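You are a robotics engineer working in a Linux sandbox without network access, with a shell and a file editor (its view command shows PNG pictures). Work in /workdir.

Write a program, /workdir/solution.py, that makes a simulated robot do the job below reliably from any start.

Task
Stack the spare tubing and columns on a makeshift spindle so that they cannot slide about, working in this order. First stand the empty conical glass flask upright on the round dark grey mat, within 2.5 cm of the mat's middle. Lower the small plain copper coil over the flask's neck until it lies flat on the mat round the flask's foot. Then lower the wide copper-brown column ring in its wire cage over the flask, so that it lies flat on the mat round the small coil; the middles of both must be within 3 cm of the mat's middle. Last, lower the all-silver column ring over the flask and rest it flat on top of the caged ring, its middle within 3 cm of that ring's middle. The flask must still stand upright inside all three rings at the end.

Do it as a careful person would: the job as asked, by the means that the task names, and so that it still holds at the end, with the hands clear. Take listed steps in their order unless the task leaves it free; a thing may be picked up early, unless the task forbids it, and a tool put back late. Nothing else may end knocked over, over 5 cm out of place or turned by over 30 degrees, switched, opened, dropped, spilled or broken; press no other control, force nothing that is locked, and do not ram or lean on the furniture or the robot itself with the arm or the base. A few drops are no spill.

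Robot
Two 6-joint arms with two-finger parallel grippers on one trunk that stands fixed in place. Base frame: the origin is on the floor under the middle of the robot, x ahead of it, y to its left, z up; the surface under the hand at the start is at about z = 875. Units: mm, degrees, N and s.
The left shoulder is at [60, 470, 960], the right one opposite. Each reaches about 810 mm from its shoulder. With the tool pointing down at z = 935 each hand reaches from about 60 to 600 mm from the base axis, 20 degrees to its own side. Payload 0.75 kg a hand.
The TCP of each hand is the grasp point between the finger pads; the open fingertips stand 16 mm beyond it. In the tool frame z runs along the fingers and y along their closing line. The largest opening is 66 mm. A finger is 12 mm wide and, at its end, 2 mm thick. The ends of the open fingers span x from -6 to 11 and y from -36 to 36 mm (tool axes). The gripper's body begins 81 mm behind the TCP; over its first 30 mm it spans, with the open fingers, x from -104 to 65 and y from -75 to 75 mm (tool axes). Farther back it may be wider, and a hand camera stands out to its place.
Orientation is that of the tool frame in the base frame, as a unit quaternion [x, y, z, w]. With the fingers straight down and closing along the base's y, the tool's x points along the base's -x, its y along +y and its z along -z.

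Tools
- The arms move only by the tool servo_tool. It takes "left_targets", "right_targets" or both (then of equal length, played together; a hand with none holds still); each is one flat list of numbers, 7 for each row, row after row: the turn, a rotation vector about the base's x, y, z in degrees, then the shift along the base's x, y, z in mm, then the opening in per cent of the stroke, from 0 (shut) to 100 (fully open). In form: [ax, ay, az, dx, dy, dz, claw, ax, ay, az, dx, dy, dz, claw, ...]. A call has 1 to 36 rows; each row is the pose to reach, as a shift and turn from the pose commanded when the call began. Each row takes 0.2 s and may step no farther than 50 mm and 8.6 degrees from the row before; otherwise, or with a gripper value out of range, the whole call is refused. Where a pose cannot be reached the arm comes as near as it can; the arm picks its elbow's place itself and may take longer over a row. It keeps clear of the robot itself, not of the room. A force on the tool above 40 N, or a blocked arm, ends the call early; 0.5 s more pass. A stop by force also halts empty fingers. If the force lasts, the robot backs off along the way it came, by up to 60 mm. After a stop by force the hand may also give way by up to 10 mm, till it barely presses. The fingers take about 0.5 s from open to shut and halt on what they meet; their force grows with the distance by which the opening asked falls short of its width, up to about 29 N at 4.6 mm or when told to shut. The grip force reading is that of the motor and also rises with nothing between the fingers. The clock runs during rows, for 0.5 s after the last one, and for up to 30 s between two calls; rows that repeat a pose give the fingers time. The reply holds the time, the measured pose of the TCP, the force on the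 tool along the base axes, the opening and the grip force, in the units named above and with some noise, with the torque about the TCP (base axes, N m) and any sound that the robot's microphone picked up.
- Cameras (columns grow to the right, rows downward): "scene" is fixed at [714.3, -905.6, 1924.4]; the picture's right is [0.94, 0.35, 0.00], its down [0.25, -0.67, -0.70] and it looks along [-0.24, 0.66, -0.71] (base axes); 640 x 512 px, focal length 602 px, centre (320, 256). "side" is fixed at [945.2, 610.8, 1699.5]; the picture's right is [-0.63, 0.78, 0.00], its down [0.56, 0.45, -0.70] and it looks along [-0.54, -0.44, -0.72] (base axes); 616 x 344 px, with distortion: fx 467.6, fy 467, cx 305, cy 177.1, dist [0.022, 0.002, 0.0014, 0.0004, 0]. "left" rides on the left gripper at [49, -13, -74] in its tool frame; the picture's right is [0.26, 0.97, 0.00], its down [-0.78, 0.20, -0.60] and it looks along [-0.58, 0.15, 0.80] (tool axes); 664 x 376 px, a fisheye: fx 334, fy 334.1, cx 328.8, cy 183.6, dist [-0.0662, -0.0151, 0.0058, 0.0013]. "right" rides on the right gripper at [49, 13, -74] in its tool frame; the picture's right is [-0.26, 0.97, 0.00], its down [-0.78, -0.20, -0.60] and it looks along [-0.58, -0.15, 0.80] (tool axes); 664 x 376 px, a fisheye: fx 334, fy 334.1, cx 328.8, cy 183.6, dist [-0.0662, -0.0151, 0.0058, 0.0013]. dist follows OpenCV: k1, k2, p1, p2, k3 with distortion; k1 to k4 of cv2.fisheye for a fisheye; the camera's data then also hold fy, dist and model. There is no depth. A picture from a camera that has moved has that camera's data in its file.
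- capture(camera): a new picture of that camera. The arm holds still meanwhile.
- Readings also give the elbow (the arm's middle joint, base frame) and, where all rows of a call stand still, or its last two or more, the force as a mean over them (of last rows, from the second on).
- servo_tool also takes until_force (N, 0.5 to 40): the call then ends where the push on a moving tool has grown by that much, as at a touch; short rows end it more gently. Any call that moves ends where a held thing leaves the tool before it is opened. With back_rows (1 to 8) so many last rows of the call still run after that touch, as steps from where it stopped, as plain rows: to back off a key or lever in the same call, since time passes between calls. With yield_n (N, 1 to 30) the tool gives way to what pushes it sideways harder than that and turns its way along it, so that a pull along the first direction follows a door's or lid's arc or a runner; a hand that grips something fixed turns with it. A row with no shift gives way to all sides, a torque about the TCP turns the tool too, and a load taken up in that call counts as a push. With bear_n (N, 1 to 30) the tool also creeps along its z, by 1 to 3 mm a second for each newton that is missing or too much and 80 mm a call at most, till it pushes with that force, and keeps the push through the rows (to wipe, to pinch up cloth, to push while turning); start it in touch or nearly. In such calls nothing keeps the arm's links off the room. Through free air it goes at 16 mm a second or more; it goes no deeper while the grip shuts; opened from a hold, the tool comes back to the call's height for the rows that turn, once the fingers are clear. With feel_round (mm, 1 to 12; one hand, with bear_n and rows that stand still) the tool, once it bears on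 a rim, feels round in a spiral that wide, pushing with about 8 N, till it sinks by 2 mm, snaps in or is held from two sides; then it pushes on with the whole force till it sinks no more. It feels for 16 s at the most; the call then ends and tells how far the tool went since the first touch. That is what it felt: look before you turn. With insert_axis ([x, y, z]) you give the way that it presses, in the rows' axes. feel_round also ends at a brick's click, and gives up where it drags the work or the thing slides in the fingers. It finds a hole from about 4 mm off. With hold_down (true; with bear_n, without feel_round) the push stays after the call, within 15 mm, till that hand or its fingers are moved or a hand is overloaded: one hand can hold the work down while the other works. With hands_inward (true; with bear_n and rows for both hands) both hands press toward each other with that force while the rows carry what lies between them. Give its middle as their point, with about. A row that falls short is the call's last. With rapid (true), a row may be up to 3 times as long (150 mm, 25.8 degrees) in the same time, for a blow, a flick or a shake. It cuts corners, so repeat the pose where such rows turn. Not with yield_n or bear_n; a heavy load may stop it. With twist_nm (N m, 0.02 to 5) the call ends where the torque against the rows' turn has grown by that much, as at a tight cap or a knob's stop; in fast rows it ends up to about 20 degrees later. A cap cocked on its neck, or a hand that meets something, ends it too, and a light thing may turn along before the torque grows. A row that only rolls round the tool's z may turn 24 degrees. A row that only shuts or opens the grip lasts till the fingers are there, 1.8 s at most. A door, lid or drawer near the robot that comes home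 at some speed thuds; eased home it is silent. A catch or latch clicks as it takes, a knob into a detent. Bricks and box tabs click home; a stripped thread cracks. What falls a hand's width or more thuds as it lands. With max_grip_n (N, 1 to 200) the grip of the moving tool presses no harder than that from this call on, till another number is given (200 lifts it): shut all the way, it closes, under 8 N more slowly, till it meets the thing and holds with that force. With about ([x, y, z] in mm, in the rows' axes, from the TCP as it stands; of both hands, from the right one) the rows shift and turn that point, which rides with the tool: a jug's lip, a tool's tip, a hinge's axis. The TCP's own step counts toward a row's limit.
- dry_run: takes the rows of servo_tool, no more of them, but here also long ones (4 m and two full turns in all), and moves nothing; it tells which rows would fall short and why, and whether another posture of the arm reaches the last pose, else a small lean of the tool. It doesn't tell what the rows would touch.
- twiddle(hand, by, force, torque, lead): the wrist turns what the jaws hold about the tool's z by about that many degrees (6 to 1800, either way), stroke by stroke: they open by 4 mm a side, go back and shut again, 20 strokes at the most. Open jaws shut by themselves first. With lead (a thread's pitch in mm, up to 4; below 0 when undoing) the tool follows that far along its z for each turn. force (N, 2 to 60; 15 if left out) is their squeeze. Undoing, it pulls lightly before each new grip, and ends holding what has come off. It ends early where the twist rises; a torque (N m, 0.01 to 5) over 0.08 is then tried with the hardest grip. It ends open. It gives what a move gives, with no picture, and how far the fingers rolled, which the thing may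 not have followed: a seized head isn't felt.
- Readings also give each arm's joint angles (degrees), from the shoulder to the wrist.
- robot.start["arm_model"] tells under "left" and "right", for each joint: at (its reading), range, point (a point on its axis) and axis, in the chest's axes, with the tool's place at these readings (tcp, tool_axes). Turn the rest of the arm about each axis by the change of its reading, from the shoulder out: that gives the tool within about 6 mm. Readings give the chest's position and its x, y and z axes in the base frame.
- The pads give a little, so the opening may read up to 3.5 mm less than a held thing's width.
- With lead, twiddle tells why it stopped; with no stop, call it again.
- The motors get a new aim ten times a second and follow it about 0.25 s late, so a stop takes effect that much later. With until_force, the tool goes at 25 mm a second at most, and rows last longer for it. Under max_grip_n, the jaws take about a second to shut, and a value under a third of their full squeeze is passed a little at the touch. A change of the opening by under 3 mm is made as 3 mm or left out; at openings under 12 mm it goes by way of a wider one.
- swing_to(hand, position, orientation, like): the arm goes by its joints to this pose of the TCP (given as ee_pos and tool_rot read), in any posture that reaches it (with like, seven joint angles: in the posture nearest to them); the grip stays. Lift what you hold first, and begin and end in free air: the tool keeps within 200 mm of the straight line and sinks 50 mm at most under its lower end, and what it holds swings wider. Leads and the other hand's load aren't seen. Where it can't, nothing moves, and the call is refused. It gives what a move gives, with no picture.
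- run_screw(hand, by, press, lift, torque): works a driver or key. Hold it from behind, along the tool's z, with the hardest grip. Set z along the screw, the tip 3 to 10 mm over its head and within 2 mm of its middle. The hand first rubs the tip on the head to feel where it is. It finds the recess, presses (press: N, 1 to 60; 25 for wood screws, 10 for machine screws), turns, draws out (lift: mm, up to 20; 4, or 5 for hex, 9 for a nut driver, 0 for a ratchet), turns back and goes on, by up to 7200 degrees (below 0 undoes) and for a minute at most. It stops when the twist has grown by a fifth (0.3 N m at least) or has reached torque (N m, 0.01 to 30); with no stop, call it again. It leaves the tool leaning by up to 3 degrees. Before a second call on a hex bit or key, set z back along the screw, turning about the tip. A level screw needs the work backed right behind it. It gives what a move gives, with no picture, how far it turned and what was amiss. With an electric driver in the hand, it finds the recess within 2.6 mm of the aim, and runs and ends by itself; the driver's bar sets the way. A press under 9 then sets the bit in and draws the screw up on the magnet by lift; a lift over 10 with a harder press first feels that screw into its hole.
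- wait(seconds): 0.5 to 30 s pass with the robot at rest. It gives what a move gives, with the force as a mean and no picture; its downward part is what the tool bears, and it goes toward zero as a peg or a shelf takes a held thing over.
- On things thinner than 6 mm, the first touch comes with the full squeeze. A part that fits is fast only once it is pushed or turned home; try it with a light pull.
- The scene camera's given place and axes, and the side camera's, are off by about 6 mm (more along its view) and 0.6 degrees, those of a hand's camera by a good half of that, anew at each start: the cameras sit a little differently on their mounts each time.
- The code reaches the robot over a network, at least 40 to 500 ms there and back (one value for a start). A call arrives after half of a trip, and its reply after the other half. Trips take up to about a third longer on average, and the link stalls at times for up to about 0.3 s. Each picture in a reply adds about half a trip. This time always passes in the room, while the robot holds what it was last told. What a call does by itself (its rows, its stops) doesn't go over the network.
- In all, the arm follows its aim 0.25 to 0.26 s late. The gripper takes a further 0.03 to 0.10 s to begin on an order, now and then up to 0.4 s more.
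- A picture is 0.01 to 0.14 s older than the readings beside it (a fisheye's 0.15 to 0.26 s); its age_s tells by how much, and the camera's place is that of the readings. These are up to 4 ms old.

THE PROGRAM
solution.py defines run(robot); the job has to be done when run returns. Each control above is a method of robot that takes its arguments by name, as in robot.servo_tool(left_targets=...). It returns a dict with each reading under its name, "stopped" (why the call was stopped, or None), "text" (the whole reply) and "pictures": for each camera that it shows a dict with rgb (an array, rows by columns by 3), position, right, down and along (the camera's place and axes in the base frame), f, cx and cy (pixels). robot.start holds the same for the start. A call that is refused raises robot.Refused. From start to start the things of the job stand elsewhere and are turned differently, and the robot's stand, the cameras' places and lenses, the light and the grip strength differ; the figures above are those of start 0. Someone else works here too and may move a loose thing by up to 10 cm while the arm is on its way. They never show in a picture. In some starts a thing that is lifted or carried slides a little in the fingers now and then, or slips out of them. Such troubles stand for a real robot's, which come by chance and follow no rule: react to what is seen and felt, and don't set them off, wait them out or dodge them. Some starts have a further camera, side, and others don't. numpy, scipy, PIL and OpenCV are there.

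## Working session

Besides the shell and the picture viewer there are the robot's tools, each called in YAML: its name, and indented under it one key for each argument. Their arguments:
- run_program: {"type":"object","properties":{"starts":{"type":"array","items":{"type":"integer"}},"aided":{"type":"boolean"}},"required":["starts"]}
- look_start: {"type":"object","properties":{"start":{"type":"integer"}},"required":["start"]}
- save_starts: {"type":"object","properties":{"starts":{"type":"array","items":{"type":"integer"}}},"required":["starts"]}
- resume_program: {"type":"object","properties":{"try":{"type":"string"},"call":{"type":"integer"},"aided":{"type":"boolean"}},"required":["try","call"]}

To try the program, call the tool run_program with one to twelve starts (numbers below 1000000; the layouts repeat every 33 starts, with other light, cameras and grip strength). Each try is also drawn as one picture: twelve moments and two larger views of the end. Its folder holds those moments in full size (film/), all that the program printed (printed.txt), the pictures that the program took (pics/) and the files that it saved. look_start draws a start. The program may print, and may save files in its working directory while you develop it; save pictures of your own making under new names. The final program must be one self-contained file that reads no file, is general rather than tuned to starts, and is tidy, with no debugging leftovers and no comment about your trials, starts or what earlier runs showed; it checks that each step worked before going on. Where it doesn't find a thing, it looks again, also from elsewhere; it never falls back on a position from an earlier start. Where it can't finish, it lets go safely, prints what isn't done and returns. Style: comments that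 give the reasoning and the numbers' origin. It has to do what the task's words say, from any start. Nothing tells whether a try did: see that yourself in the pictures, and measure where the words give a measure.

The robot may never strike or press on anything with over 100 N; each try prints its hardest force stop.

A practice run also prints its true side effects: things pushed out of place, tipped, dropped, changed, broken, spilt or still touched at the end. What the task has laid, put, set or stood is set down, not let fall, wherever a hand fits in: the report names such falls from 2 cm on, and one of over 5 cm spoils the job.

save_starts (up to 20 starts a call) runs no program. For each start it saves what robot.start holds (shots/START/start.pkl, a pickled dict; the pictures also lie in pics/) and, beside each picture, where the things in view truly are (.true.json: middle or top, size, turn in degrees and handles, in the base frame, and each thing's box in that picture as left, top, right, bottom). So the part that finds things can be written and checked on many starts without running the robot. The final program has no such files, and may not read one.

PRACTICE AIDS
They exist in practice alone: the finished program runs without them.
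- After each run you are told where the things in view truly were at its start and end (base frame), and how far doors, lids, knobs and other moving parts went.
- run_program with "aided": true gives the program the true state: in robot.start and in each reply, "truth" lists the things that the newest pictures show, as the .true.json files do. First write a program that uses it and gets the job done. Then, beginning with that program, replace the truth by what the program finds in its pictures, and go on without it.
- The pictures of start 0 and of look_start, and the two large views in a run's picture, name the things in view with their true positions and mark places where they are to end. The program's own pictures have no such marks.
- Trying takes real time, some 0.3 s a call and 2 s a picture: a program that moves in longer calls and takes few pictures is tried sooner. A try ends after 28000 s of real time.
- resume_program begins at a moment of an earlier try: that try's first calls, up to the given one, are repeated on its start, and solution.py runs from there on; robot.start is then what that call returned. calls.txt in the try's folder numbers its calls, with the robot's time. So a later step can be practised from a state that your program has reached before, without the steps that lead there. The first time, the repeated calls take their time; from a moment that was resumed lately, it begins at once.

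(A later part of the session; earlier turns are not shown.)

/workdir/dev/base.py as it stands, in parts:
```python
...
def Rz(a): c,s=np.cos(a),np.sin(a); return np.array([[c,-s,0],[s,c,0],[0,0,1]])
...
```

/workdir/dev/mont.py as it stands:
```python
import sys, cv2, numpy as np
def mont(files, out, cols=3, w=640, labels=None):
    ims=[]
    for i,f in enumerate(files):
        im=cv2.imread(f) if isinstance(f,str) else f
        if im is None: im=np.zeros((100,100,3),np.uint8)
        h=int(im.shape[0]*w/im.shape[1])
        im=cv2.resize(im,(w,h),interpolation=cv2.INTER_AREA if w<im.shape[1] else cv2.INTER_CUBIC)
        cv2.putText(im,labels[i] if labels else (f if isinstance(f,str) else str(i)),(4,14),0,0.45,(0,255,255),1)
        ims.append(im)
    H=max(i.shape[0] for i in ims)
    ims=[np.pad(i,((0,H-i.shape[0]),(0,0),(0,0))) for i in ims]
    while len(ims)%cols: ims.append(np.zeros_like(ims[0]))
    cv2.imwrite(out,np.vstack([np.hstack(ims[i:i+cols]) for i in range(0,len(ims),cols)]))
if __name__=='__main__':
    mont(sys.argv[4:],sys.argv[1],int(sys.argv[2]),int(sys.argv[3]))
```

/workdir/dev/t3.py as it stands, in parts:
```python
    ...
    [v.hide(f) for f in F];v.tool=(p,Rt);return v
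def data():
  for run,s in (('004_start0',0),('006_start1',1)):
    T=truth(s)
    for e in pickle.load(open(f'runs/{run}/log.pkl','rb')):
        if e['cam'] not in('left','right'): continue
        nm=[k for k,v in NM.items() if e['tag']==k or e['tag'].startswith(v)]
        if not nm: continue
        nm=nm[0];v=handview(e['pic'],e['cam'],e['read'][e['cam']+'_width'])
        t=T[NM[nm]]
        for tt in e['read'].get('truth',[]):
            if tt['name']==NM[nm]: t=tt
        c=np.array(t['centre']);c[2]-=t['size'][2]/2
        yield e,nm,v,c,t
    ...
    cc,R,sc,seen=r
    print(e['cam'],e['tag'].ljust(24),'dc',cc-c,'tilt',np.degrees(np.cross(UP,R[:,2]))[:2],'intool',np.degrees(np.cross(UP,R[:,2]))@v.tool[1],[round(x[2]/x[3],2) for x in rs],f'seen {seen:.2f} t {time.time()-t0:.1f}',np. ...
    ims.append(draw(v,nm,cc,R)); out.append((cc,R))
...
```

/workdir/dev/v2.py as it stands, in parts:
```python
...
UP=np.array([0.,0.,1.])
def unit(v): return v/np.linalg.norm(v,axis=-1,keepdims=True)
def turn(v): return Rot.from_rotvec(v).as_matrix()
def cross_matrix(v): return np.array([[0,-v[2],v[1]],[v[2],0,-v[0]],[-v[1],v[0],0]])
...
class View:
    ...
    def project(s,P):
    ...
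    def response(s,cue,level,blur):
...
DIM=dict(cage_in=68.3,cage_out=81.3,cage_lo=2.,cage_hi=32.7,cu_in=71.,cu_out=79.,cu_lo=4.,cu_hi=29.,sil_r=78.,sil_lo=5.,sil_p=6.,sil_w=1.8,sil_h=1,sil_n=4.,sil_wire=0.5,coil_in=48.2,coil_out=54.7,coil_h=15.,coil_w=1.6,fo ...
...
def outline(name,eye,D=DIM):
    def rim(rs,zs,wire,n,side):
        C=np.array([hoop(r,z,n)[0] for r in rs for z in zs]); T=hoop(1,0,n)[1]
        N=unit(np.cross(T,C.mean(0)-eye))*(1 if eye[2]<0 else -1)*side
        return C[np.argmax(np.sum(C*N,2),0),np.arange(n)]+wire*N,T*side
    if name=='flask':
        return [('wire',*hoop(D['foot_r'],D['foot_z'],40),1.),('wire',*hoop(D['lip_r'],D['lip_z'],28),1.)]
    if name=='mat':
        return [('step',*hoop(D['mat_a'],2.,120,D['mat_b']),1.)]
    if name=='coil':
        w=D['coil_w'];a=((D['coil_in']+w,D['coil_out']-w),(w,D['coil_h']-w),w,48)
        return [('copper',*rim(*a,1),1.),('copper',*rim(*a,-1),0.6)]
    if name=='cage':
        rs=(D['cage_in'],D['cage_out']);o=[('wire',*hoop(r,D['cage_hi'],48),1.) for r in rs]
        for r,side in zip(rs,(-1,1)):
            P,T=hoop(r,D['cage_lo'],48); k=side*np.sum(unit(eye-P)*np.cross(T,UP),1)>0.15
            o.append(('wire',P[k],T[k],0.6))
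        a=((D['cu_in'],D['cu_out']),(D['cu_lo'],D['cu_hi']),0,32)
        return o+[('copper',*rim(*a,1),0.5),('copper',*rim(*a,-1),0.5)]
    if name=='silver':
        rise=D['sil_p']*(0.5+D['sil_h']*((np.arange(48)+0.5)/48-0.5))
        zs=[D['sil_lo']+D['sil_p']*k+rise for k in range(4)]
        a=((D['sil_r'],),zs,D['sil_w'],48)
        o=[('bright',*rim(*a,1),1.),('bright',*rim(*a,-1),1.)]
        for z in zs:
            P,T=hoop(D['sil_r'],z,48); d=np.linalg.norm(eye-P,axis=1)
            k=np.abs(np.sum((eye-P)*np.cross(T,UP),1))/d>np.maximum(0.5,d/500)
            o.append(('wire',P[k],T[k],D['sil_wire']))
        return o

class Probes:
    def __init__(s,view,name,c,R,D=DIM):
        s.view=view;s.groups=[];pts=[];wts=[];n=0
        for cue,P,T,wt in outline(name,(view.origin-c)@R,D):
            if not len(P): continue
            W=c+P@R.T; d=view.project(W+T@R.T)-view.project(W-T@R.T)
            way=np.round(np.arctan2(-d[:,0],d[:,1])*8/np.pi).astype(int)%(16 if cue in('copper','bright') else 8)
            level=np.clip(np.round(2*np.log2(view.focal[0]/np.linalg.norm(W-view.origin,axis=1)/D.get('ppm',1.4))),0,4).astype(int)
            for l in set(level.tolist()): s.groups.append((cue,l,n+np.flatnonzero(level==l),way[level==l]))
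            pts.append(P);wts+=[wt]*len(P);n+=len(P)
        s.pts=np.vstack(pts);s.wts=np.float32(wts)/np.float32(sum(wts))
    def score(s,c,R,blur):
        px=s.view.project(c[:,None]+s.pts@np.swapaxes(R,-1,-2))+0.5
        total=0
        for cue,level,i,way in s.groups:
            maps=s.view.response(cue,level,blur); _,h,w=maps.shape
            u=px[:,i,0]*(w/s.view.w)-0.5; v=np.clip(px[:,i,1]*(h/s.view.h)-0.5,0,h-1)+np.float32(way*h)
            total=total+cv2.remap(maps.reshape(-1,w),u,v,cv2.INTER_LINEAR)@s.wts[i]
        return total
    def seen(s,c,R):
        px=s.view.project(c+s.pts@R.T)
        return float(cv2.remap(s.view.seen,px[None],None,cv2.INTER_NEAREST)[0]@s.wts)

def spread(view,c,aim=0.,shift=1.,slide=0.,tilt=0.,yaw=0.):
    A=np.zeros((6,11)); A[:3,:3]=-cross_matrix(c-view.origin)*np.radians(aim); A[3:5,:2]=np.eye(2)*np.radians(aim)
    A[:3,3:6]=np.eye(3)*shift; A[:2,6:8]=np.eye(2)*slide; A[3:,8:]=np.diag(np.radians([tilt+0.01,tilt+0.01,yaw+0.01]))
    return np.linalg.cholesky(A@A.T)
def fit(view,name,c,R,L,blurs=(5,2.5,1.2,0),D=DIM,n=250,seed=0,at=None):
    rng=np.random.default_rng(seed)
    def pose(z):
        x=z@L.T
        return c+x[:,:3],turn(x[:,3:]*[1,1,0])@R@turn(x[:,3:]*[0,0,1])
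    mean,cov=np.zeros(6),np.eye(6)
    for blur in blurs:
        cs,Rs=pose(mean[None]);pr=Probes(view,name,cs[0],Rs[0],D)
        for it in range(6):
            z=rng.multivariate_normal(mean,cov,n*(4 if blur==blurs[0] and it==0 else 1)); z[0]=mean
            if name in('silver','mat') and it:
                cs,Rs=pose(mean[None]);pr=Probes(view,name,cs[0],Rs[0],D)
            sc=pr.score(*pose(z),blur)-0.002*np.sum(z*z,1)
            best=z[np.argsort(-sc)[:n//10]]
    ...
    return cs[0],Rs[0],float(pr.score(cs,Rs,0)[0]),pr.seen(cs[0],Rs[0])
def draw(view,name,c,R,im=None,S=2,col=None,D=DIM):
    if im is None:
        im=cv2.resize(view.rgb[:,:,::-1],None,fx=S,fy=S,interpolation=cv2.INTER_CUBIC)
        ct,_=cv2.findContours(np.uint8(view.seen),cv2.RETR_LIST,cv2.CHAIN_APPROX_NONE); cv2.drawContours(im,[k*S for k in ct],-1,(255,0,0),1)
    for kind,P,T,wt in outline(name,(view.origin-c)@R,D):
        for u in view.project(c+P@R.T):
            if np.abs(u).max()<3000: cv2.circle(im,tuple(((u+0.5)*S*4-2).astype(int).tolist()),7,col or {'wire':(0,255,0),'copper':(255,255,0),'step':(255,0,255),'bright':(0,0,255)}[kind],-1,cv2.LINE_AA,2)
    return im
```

View /workdir/dev/m1.png

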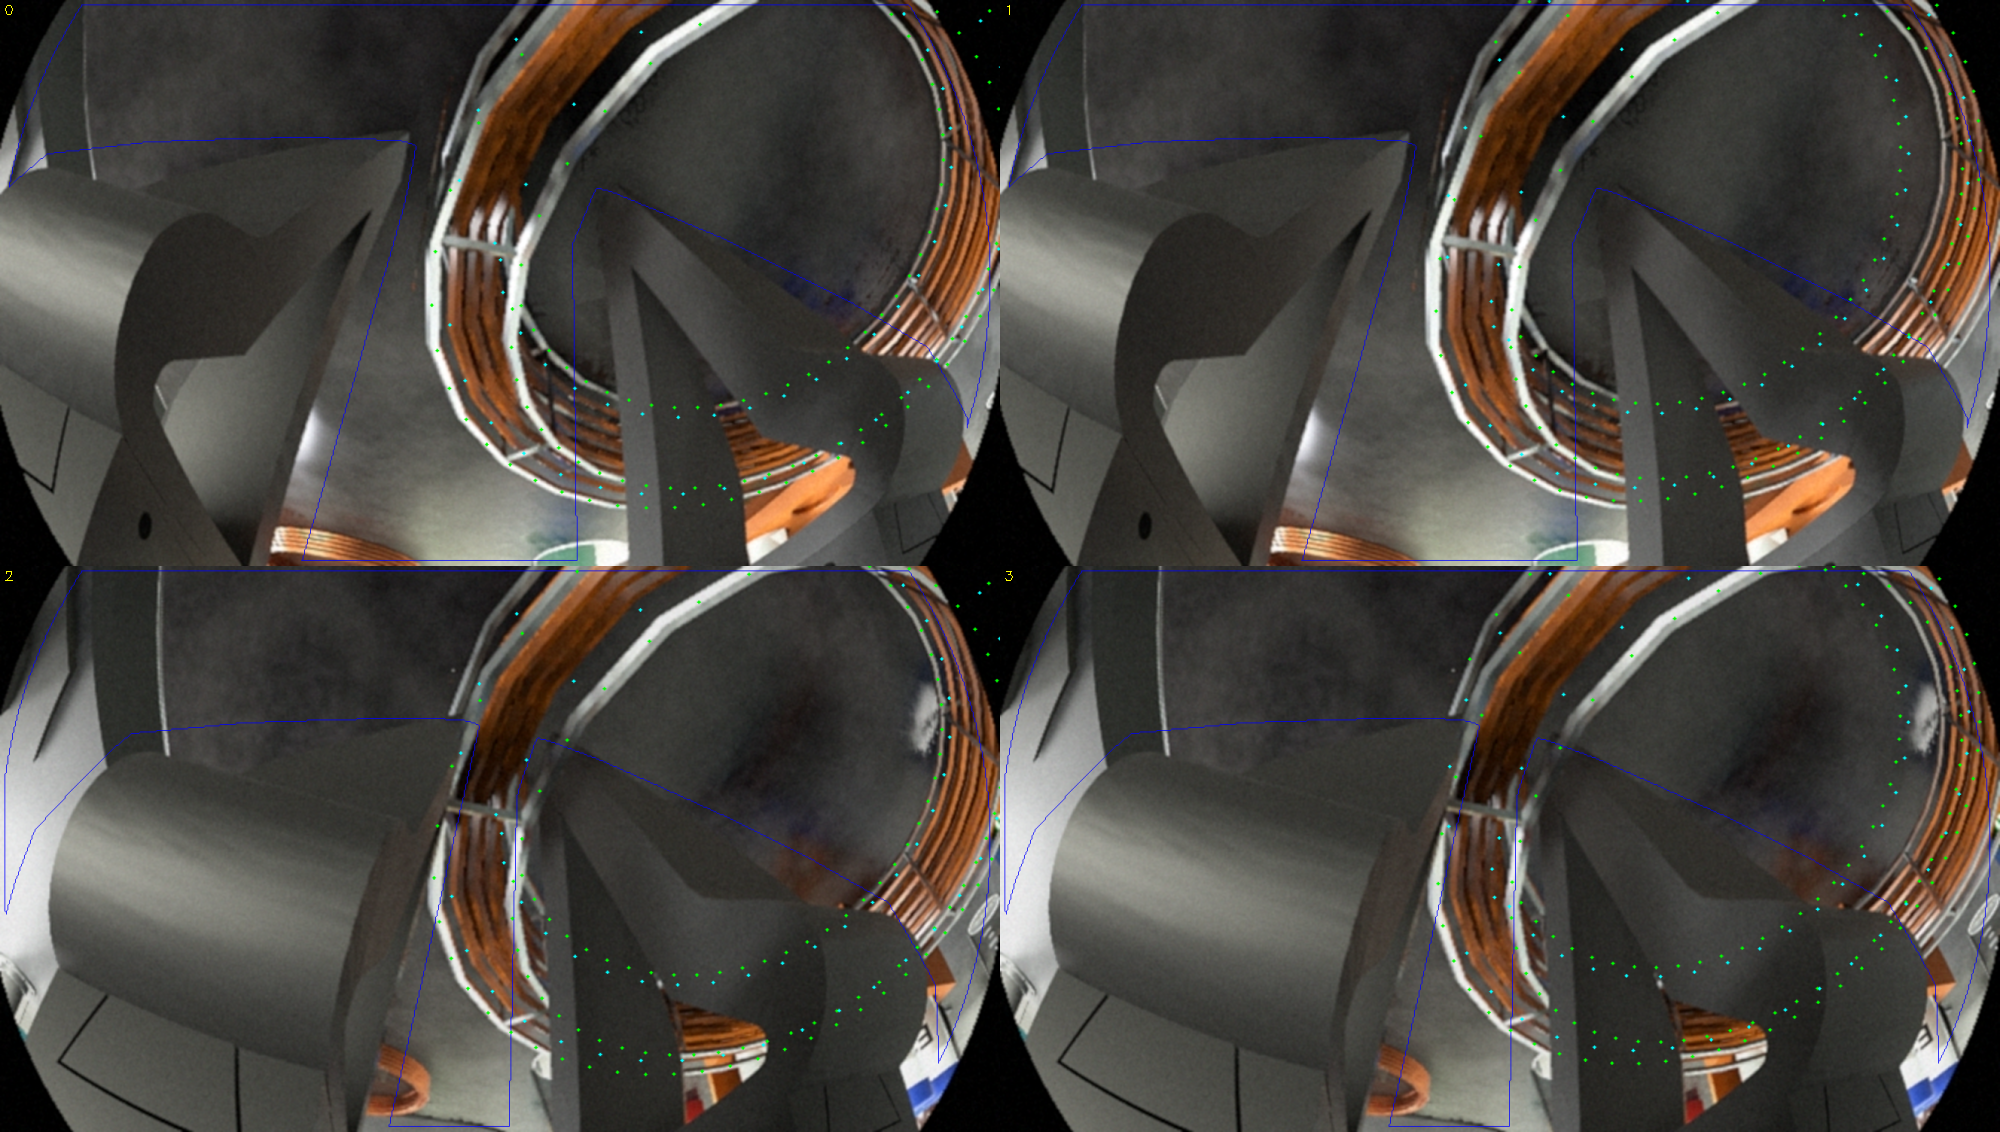

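```bash
cd /workdir; python - <<'EOF'
s=open('dev/v2.py').read()
a=s.index('class Probes'); b=s.index('def draw')
new='''class Probes:
    def __init__(s,view,name,c,R,D=DIM):
        s.view=view;s.groups=[];pts=[];wts=[];normals=[];px=[];n=0
        for cue,P,T,wt in outline(name,(view.origin-c)@R,D):
            if not len(P): continue
            W=c+P@R.T; d=unit(view.project(W+T@R.T)-view.project(W-T@R.T))
            way=np.round(np.arctan2(-d[:,0],d[:,1])*8/np.pi).astype(int)%(16 if cue in('copper','bright') else 8)
            level=np.clip(np.round(2*np.log2(view.focal[0]/np.linalg.norm(W-view.origin,axis=1)/D.get('ppm',1.4))),0,4).astype(int)
            for l in set(level.tolist()): s.groups.append((cue,l,n+np.flatnonzero(level==l),way[level==l]))
            pts.append(P);wts+=[wt]*len(P);n+=len(P);normals.append(d[:,::-1]*[1,-1]*2**(level[:,None]/2))
        s.pts=np.vstack(pts);s.wts=np.float32(wts)/np.float32(sum(wts));s.normals=np.float32(np.vstack(normals))
    def pixels(s,c,R): return s.view.project(c[...,None,:]+s.pts@np.swapaxes(R,-1,-2))
    def read(s,px,blur):
        out=np.empty(px.shape[:2],np.float32)
        for cue,level,i,way in s.groups:
            maps=s.view.response(cue,level,blur); _,h,w=maps.shape
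            u=(px[:,i,0]+0.5)*(w/s.view.w)-0.5; v=np.clip((px[:,i,1]+0.5)*(h/s.view.h)-0.5,0,h-1)+np.float32(way*h)
            out[:,i]=cv2.remap(maps.reshape(-1,w),u,v,cv2.INTER_LINEAR)
        return out
    def score(s,c,R,blur): return s.read(s.pixels(c,R),blur)@s.wts
    def seen(s,c,R): return float(cv2.remap(s.view.seen,s.pixels(c,R)[None],None,cv2.INTER_NEAREST)[0]@s.wts)

def spread(view,c,aim=0.,shift=1.,slide=0.,tilt=0.,yaw=0.):
    A=np.zeros((6,11)); A[:3,:3]=-cross_matrix(c-view.origin)*np.radians(aim); A[3:5,:2]=np.eye(2)*np.radians(aim)
    A[:3,3:6]=np.eye(3)*shift; A[:2,6:8]=np.eye(2)*slide; A[3:,8:]=np.diag(np.radians([tilt+0.01,tilt+0.01,yaw+0.01]))
    return np.linalg.cholesky(A@A.T)
def fit(view,name,c,R,L,D=DIM,seed=0,n=1500,keep=40):
    def pose(z):
        x=z@L.T
        return c+x[:,:3],turn(x[:,3:]*[1,1,0])@R@turn(x[:,3:]*[0,0,1])
    z=np.random.default_rng(seed).normal(size=(n,6))*1.2; z[0]=0
    pr=Probes(view,name,c,R,D)
    z=z[np.argsort(-pr.score(*pose(z),3))[:keep]]
    for reaches,keep in(((4,4,3,3,2,2,1.5,1.5),5),((2,1.5,1.5,1,1,1),1)):
        cs,Rs=pose(z[0]+0.1*np.eye(7,6,-1)); pr=Probes(view,name,cs[0],Rs[0],D)
        px=pr.pixels(cs,Rs); J=np.sum((px[1:]-px[0])*pr.normals,2)/np.sum(pr.normals**2,1)/0.1
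        for reach in reaches:
            steps=np.linspace(-2,2,int(4*reach)+1,dtype=np.float32)*np.float32(reach)
            px=pr.pixels(*pose(z))+steps[:,None,None,None]*pr.normals
            pull=pr.read(px.reshape(-1,*px.shape[2:]),None).reshape(px.shape[:3])**3*np.exp(-0.5*(steps/reach)**2)[:,None,None]
            total=pull.sum(0); off=np.tensordot(steps,pull,1)/(total+1e-6)
            w=total/(total+0.15)*pr.wts*30/reach**2
            z=z+1.3*np.linalg.solve((J*w[:,None])@J.T+np.eye(6),((w*off)@J.T-z)[...,None])[...,0]
        z=z[np.argsort(-pr.score(*pose(z),0)+0.001*np.sum(z*z,1))[:keep]]
    cs,Rs=pose(z);pr=Probes(view,name,cs[0],Rs[0],D)
    return cs[0],Rs[0],float(pr.score(cs,Rs,0)[0]),pr.seen(cs[0],Rs[0])
'''
open('dev/v2.py','w').write(s[:a]+new+s[b:])
s=open('dev/t3.py').read()
s=s.replace("'dc',cc-c,","'dc',level(v,cc,R)-c,").replace("def data","def level(v,cc,R):\n    return v.tool[0]+turn(np.cross(R[:,2],UP))@(cc-v.tool[0])\ndef data")
open('dev/t3.py','w').write(s)
EOF
python dev/t3.py
```

```text
right silver                   dc [-3.6 -0.7 -0.1] tilt [0.1 1.7] intool [-0.1  1.7  0. ] [0.36, 0.3, 0.33, 0.32, 0.34, 0.28] seen 0.68 t 0.6 100.0
right silver                   dc [-3.4 -0.4 -1.4] tilt [0.  1.5] intool [-0.   1.5  0. ] [0.38, 0.33, 0.28, 0.29, 0.29, 0.24] seen 0.71 t 0.8 100.0
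right silver                   dc [-2.2 -3.5 -1.3] tilt [-0.2  1.5] intool [-1.3  0.7  0. ] [0.37, 0.38, 0.3, 0.32, 0.32, 0.3] seen 0.62 t 0.7 157.0
right silver                   dc [-1.1 -3.7 -2.1] tilt [-0.1  1.3] intool [-1.3  0.1  0. ] [0.37, 0.37, 0.32, 0.34, 0.35, 0.34] seen 0.60 t 0.9 157.0
left cage                     dc [-4.1 -6.  10.4] tilt [-3.8 -0.1] intool [ 3.8 -0.1  0. ] [0.33, 0.34, 0.28, 0.37, 0.35, 0.31] seen 0.70 t 0.5 
left cage                     dc [-3.2 -5.1  7.7] tilt [-3.5  0. ] intool [ 3.5  0.  -0. ] [0.36, 0.33, 0.32, 0.38, 0.33, 0.36] seen 0.58 t 1.0 
left cage                     dc [-3.9  3.   7.4] tilt [-3.9 -0.3] intool [ 1.  -3.7  0.1] [0.42, 0.37, 0.35, 0.43, 0.35, 0.38] seen 0.77 t 1.0 
left cage                     dc [-3.7  3.1  5.8] tilt [-3.  -0.4] intool [-0.3 -3.   0. ] [0.41, 0.37, 0.37, 0.41, 0.37, 0.4] seen 0.64 t 1.0 
left coil                     dc [-6.1 -1.1  0.7] tilt [-1.3  3.2] intool [3.1 1.6 0. ] [0.4, 0.4, 0.4, 0.4, 0.4, 0.4] seen 0.71 t 0.5 
left coil                     dc [-5.9  0.3  0.4] tilt [-1.   2.8] intool [ 2.6  1.5 -0. ] [0.42, 0.41, 0.42, 0.42, 0.42, 0.41] seen 0.66 t 0.4 
left coil                     dc [-5.2  0.7  0.9] tilt [-1.9  2.5] intool [1.9 2.5 0.1] [0.47, 0.48, 0.47, 0.47, 0.48, 0.47] seen 0.61 t 0.4 
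left flask                    dc [-1.5  1.3 -0.7] tilt [-3.1  3. ] intool [4.2 1.1 0. ] [0.47, 0.46, 0.47, 0.47, 0.47, 0.46] seen 1.00 t 0.3 
left flask                    dc [-1.7  3.6 -0.5] tilt [-3.3  2.9] intool [4.3 0.9 0. ] [0.41, 0.41, 0.41, 0.41, 0.43, 0.4] seen 0.96 t 0.4 
left flask                    dc [-0.7  4.  -2.2] tilt [-2.9  2.9] intool [ 3.7  1.1 -1.2] [0.55, 0.56, 0.54, 0.57, 0.55, 0.54] seen 0.60 t 0.4 
left flask                    dc [-0.4  6.7  0.8] tilt [-2.5  3. ] intool [ 3.2  1.3 -1.7] [0.47, 0.47, 0.47, 0.45, 0.48, 0.45] seen 1.00 t 0.3 
left capillary column hover   dc [-4.7 10.   7.3] tilt [ 2. -0.] intool [-0.  2. -0.] [0.41, 0.43, 0.44, 0.4, 0.44, 0.44] seen 0.53 t 0.9 
left capillary column at      dc [-2.9  8.3  4.1] tilt [ 0.9 -0.8] intool [-0.8  0.9 -0. ] [0.22, 0.18, 0.24, 0.14, 0.26, 0.21] seen 0.41 t 0.6 
left capillary column shut    dc [-2.6 10.3  0.2] tilt [ 2.7 -1.7] intool [-1.7  2.7 -0. ] [0.24, 0.14, 0.29, 0.25, 0.08, 0.28] seen 0.29 t 0.6 
left capillary column up      dc [-3.4 10.   0.8] tilt [ 2.7 -1.7] intool [-1.7  2.7  0. ] [0.1, 0.1, 0.26, 0.24, 0.24, 0.26] seen 0.31 t 0.8 
left capillary column up2     dc [-1.1 11.4 -1.1] tilt [ 3.2 -2. ] intool [-2.   3.2 -0. ] [0.2, 0.09, 0.22, 0.1, 0.1, 0.09] seen 0.31 t 0.8 
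left tubing coil hover        dc [4.4 8.6 2.1] tilt [ 2.3 -1.3] intool [-0.4  2.6  0. ] [0.49, 0.47, 0.5, 0.49, 0.48, 0.49] seen 0.63 t 0.3 
left tubing coil at           dc [4.7 8.5 2.4] tilt [ 1.8 -1.1] intool [-0.5  2.  -0. ] [0.51, 0.51, 0.52, 0.51, 0.52, 0.53] seen 0.64 t 0.4 
left tubing coil shut         dc [4.3 8.7 1.5] tilt [ 2.2 -1.9] intool [-1.1  2.8 -0. ] [0.54, 0.56, 0.51, 0.54, 0.54, 0.52] seen 0.48 t 0.4 
left tubing coil up           dc [5.2 8.7 1.8] tilt [ 2.1 -1.9] intool [-1.   2.6 -0. ] [0.55, 0.57, 0.52, 0.55, 0.55, 0.52] seen 0.46 t 0.4 
left tubing coil up2          dc [5.2 9.5 1.6] tilt [ 2.  -1.9] intool [-1.1  2.5  0. ] [0.39, 0.39, 0.36, 0.38, 0.37, 0.37] seen 0.46 t 0.3 
right packed column hover      dc [-2.2 -4.9 -1.3] tilt [-0.1  1. ] intool [-1.   0.1 -0. ] [0.33, 0.37, 0.37, 0.3, 0.33, 0.31] seen 0.53 t 0.9 172.0
right packed column at         dc [-1.4 -5.8 -1.8] tilt [-1.   1.2] intool [-1.2  1.   0. ] [0.33, 0.32, 0.34, 0.26, 0.27, 0.3] seen 0.43 t 0.8 172.0
right packed column shut       dc [-1.2 -5.7 -1.1] tilt [-0.4  0.1] intool [-0.1  0.4  0. ] [0.29, 0.33, 0.35, 0.31, 0.34, 0.36] seen 0.36 t 0.6 -16.0
right packed column up         dc [-0.8 -4.8 -1.8] tilt [-0.7 -0.1] intool [0.1 0.7 0. ] [0.29, 0.3, 0.3, 0.29, 0.31, 0.3] seen 0.36 t 0.7 -16.0
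right packed column up2        dc [-1.5 -3.4 -0.8] tilt [-0.3  0.9] intool [-0.9  0.3 -0. ] [0.26, 0.26, 0.28, 0.27, 0.27, 0.28] seen 0.36 t 0.7 173.0
left conical flask hover      dc [-2.3  2.5 -1.7] tilt [1.4 1.2] intool [-0.6  1.8  0.1] [0.54, 0.55, 0.54, 0.52, 0.53, 0.54] seen 0.74 t 0.3 
left conical flask at         dc [-3.   2.6 -0.1] tilt [1.5 1.7] intool [-0.4  2.2  0.1] [0.53, 0.54, 0.53, 0.55, 0.53, 0.55] seen 0.81 t 0.3 
left conical flask shut       dc [-2.8  2.9  0.3] tilt [1.7 1.6] intool [-0.7  2.2  0.1] [0.51, 0.5, 0.5, 0.53, 0.5, 0.5] seen 0.69 t 0.3 
left conical flask up         dc [-2.4  2.1  2.2] tilt [1.5 1.8] intool [-0.4  2.3  0.1] [0.52, 0.5, 0.49, 0.52, 0.5, 0.5] seen 0.69 t 0.3 
```

```bash
cd /workdir; python - <<'EOF'
s=open('dev/v2.py').read()
s=s.replace("pr.wts*30/reach**2","pr.wts*600/reach**2").replace("z=z+1.3*np","z=z+1.6*np")
s=s.replace("(((4,4,3,3,2,2,1.5,1.5),5),((2,1.5,1.5,1,1,1),1))","(((4,3,3,2,2,2,1.5,1.5,1.5,1,1,1),6),((2,1.5,1.5,1,1,1,1,1,0.75,0.75,0.75),1))")
s=s.replace("+0.001*np.sum","+0.0005*np.sum")
open('dev/v2.py','w').write(s)
EOF
python dev/t3.py
```

```text
right silver                   dc [-5.4 -1.4 -0.1] tilt [0.3 1.3] intool [-0.3  1.3  0. ] [0.35, 0.31, 0.34, 0.33, 0.35, 0.31] seen 0.69 t 0.4 98.0
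right silver                   dc [-6.3 -0.2 -1.3] tilt [-0.   0.5] intool [0.  0.5 0. ] [0.36, 0.34, 0.32, 0.32, 0.33, 0.26] seen 0.68 t 0.6 97.0
right silver                   dc [-3.  -5.2 -1.2] tilt [0.4 1.2] intool [-1.3  0.   0. ] [0.37, 0.39, 0.32, 0.33, 0.37, 0.35] seen 0.62 t 0.6 154.0
right silver                   dc [-2.9 -3.3 -6.3] tilt [-0.9 -0.7] intool [0.7 0.9 0. ] [0.36, 0.39, 0.31, 0.37, 0.38, 0.36] seen 0.59 t 0.7 271.0
left cage                     dc [-6.3 -2.7 11. ] tilt [-4.8 -0.6] intool [ 4.8 -0.6  0.1] [0.4, 0.43, 0.35, 0.43, 0.42, 0.35] seen 0.70 t 0.6 
left cage                     dc [-5.5 -2.8  8. ] tilt [-4.6 -0.8] intool [ 4.6 -0.8 -0. ] [0.43, 0.41, 0.36, 0.43, 0.38, 0.4] seen 0.58 t 0.6 
left cage                     dc [-3.9  3.6  7.1] tilt [-4.2 -0.4] intool [ 1.1 -4.1  0.1] [0.43, 0.39, 0.38, 0.44, 0.37, 0.39] seen 0.77 t 0.7 
left cage                     dc [-3.7  4.3  5.6] tilt [-4.  -0.5] intool [-0.5 -4.   0.1] [0.48, 0.4, 0.43, 0.47, 0.41, 0.46] seen 0.63 t 0.7 
left coil                     dc [-3.8  1.3  0.8] tilt [-2.3  4.2] intool [4.4 1.7 0. ] [0.4, 0.41, 0.41, 0.4, 0.4, 0.41] seen 0.71 t 0.3 
left coil                     dc [-5.9  3.6  0.4] tilt [-2.9  2.8] intool [ 4.   0.4 -0. ] [0.43, 0.43, 0.42, 0.44, 0.43, 0.43] seen 0.65 t 0.4 
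left coil                     dc [-4.7  2.1  0.2] tilt [-3.2  2.8] intool [3.3 2.8 0.1] [0.48, 0.48, 0.49, 0.48, 0.48, 0.49] seen 0.62 t 0.4 
left flask                    dc [-1.1  1.6 -0.4] tilt [-3.3  3.2] intool [4.4 1.2 0. ] [0.49, 0.48, 0.47, 0.49, 0.48, 0.48] seen 1.00 t 0.4 
left flask                    dc [-1.6  3.9 -0.4] tilt [-3.4  3. ] intool [4.5 0.9 0. ] [0.42, 0.44, 0.43, 0.43, 0.45, 0.42] seen 0.94 t 0.4 
left flask                    dc [-0.9  4.6 -1.8] tilt [-3.2  3. ] intool [ 4.   1.  -1.3] [0.6, 0.59, 0.58, 0.59, 0.57, 0.57] seen 0.60 t 0.4 
left flask                    dc [-1.4  7.3  0.7] tilt [-2.7  2.6] intool [ 3.2  0.9 -1.7] [0.48, 0.47, 0.47, 0.46, 0.48, 0.46] seen 1.00 t 0.4 
left capillary column hover   dc [-4.6 11.   8.5] tilt [1.6 0.4] intool [ 0.4  1.6 -0. ] [0.47, 0.48, 0.5, 0.45, 0.48, 0.49] seen 0.53 t 1.1 
left capillary column at      dc [-3.6 11.1  7.3] tilt [1.1 0.5] intool [0.5 1.1 0. ] [0.43, 0.41, 0.44, 0.42, 0.41, 0.43] seen 0.38 t 1.0 
left capillary column shut    dc [-4.3 11.2  6.5] tilt [1.5 0.2] intool [0.2 1.5 0. ] [0.42, 0.39, 0.44, 0.37, 0.36, 0.38] seen 0.29 t 1.1 
left capillary column up      dc [-4.7 11.1  6.8] tilt [1.2 0.2] intool [0.2 1.2 0. ] [0.41, 0.37, 0.4, 0.37, 0.34, 0.36] seen 0.30 t 1.1 
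left capillary column up2     dc [-4.1 12.1  7.8] tilt [1.6 0.7] intool [ 0.7  1.6 -0. ] [0.36, 0.32, 0.35, 0.32, 0.29, 0.32] seen 0.30 t 1.0 
left tubing coil hover        dc [5.4 9.5 3.3] tilt [ 1.8 -0.5] intool [ 0.2  1.9 -0. ] [0.5, 0.47, 0.51, 0.5, 0.49, 0.5] seen 0.63 t 0.4 
left tubing coil at           dc [4.8 8.7 2.9] tilt [ 1.9 -0.8] intool [-0.1  2.1 -0. ] [0.51, 0.52, 0.52, 0.52, 0.53, 0.53] seen 0.64 t 0.5 
left tubing coil shut         dc [4.2 8.8 2.4] tilt [ 2.3 -1.5] intool [-0.7  2.7 -0. ] [0.55, 0.55, 0.51, 0.54, 0.55, 0.53] seen 0.47 t 0.5 
left tubing coil up           dc [5.1 8.8 2.9] tilt [ 2.1 -1.3] intool [-0.5  2.4 -0. ] [0.56, 0.57, 0.52, 0.56, 0.56, 0.53] seen 0.47 t 0.5 
left tubing coil up2          dc [5.2 9.8 3.2] tilt [ 1.5 -0.9] intool [-0.3  1.7 -0. ] [0.4, 0.4, 0.36, 0.39, 0.39, 0.37] seen 0.46 t 0.5 
right packed column hover      dc [-2.4 -8.7 -1.7] tilt [1.8 1.1] intool [-1.1 -1.8 -0. ] [0.36, 0.43, 0.39, 0.41, 0.42, 0.41] seen 0.53 t 1.1 113.0
right packed column at         dc [ -2.4 -10.8  -1.6] tilt [2.3 1.1] intool [-1.1 -2.3 -0. ] [0.39, 0.4, 0.4, 0.41, 0.39, 0.36] seen 0.42 t 1.1 113.0
right packed column shut       dc [ -2.  -11.3  -1.4] tilt [2.5 0.4] intool [-0.4 -2.5 -0. ] [0.38, 0.42, 0.37, 0.44, 0.42, 0.36] seen 0.34 t 1.1 229.0
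right packed column up         dc [-1.8 -9.4 -2.1] tilt [2.2 0.7] intool [-0.7 -2.2 -0. ] [0.37, 0.37, 0.32, 0.35, 0.36, 0.32] seen 0.34 t 1.2 114.0
right packed column up2        dc [-2.8 -7.3 -2.5] tilt [1.7 0.3] intool [-0.3 -1.7  0. ] [0.32, 0.34, 0.31, 0.3, 0.33, 0.31] seen 0.34 t 1.2 115.0
left conical flask hover      dc [-2.6  2.5 -1.2] tilt [1.5 1.3] intool [-0.6  1.8  0.1] [0.53, 0.55, 0.52, 0.52, 0.53, 0.52] seen 0.74 t 0.2 
left conical flask at         dc [-3.   2.5 -0. ] tilt [1.5 1.8] intool [-0.4  2.4  0.1] [0.54, 0.51, 0.53, 0.53, 0.52, 0.54] seen 0.81 t 0.2 
left conical flask shut       dc [-3.6  3.3  1.2] tilt [1.5 1.5] intool [-0.5  2.1  0.1] [0.53, 0.52, 0.53, 0.52, 0.52, 0.53] seen 0.69 t 0.2 
left conical flask up         dc [-2.7  2.4  2.8] tilt [1.4 2. ] intool [-0.2  2.5  0. ] [0.53, 0.51, 0.51, 0.53, 0.51, 0.51] seen 0.69 t 0.2 
```

```bash
cd /workdir; sed -i 's/,48)/,53)/g; s/np.arange(48)+0.5)\/48/np.arange(53)+0.5)\/53/; s/,0,32)/,0,31)/' dev/v2.py; cat > dev/t5.py <<'EOF'
import sys; sys.path.insert(0,'dev')
from t3 import *
items=[x for x in data() if x[1]=='silver']
def ev(D,off,out=False):
    tot=[]
    for e,nm,v,c,t in items:
        r=fit(v,nm,c,Rz(np.radians(t['yaw']+off)),spread(v,c,aim=2,shift=4),D=D,n=500,keep=12)
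        tot.append(r[2]/r[3])
        if out: print(e['tag'],level(v,r[0],r[1])-c,np.degrees(np.cross(UP,r[1][:,2]))@v.tool[1],round(r[2]/r[3],2),t['yaw']); ims.append(draw(v,nm,r[0],r[1],D=D))
    return np.mean(tot)
res=[]
for h in (1,0,-1):
    sc=[ev(dict(DIM,sil_h=h),o) for o in range(0,360,30)]
    print(h,np.round(sc,3).tolist()); res+=[(s,h,o) for s,o in zip(sc,range(0,360,30))]
best,h,off=max(res);D=dict(DIM,sil_h=h)
for step in(1,0.5):
  for k,st in(('sil_p',0.4),('sil_w',0.3),('sil_h',0.2),('off',15)):
    for sg in(1,-1):
        while True:
            D2=dict(D);o2=off
            if k=='off': o2+=sg*st*step
            else: D2[k]+=sg*st*step
            sc=ev(D2,o2)
            if sc>best: best,D,off=sc,D2,o2
            else: break
print(best,off,{k:v for k,v in D.items() if k[:3]=='sil'})
ims=[];ev(D,off,True);mont([ims[i] for i in(0,3,5,7)],'dev/m1.png',2,1000)
EOF
python dev/t5.py
```

```text
1 [0.326, 0.304, 0.32, 0.365, 0.38, 0.372, 0.353, 0.356, 0.352, 0.361, 0.363, 0.357]
0 [0.371, 0.366, 0.362, 0.361, 0.362, 0.371, 0.365, 0.369, 0.365, 0.365, 0.366, 0.36]
-1 [0.331, 0.255, 0.296, 0.308, 0.326, 0.348, 0.353, 0.371, 0.364, 0.361, 0.365, 0.357]
0.415433571563686 120 {'sil_r': 78.0, 'sil_lo': 5.0, 'sil_p': 6.0, 'sil_w': 1.35, 'sil_h': 1, 'sil_n': 4.0, 'sil_wire': 0.5}
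silver [-1.2 -2.8  2.2] [-0.7  2.5  0.1] 0.39 -100.0
silver [-1.8 -1.7 -0.7] [-0.5  2.1  0. ] 0.41 -100.0
silver [-2.  -3.8 -1. ] [-1.6  0.7  0. ] 0.43 -100.0
silver [-1.  -4.7 -2.1] [-1.5 -0.3  0. ] 0.43 -100.0
packed column hover [-2.3 -8.3 -0.8] [-1.4 -1.7 -0. ] 0.45 -58.0
packed column at [-2.4 -9.7 -2.1] [-1.  -1.6 -0. ] 0.46 -58.0
packed column shut [-1.4 -7.5  4.4] [-3.2 -1.6 -0. ] 0.43 -58.0
packed column up [-1.  -6.4  3.9] [-3.  -1.5 -0. ] 0.37 -58.0
packed column up2 [-3.  -6.5 -0.4] [-0.9 -1.7  0. ] 0.36 -59.0
```

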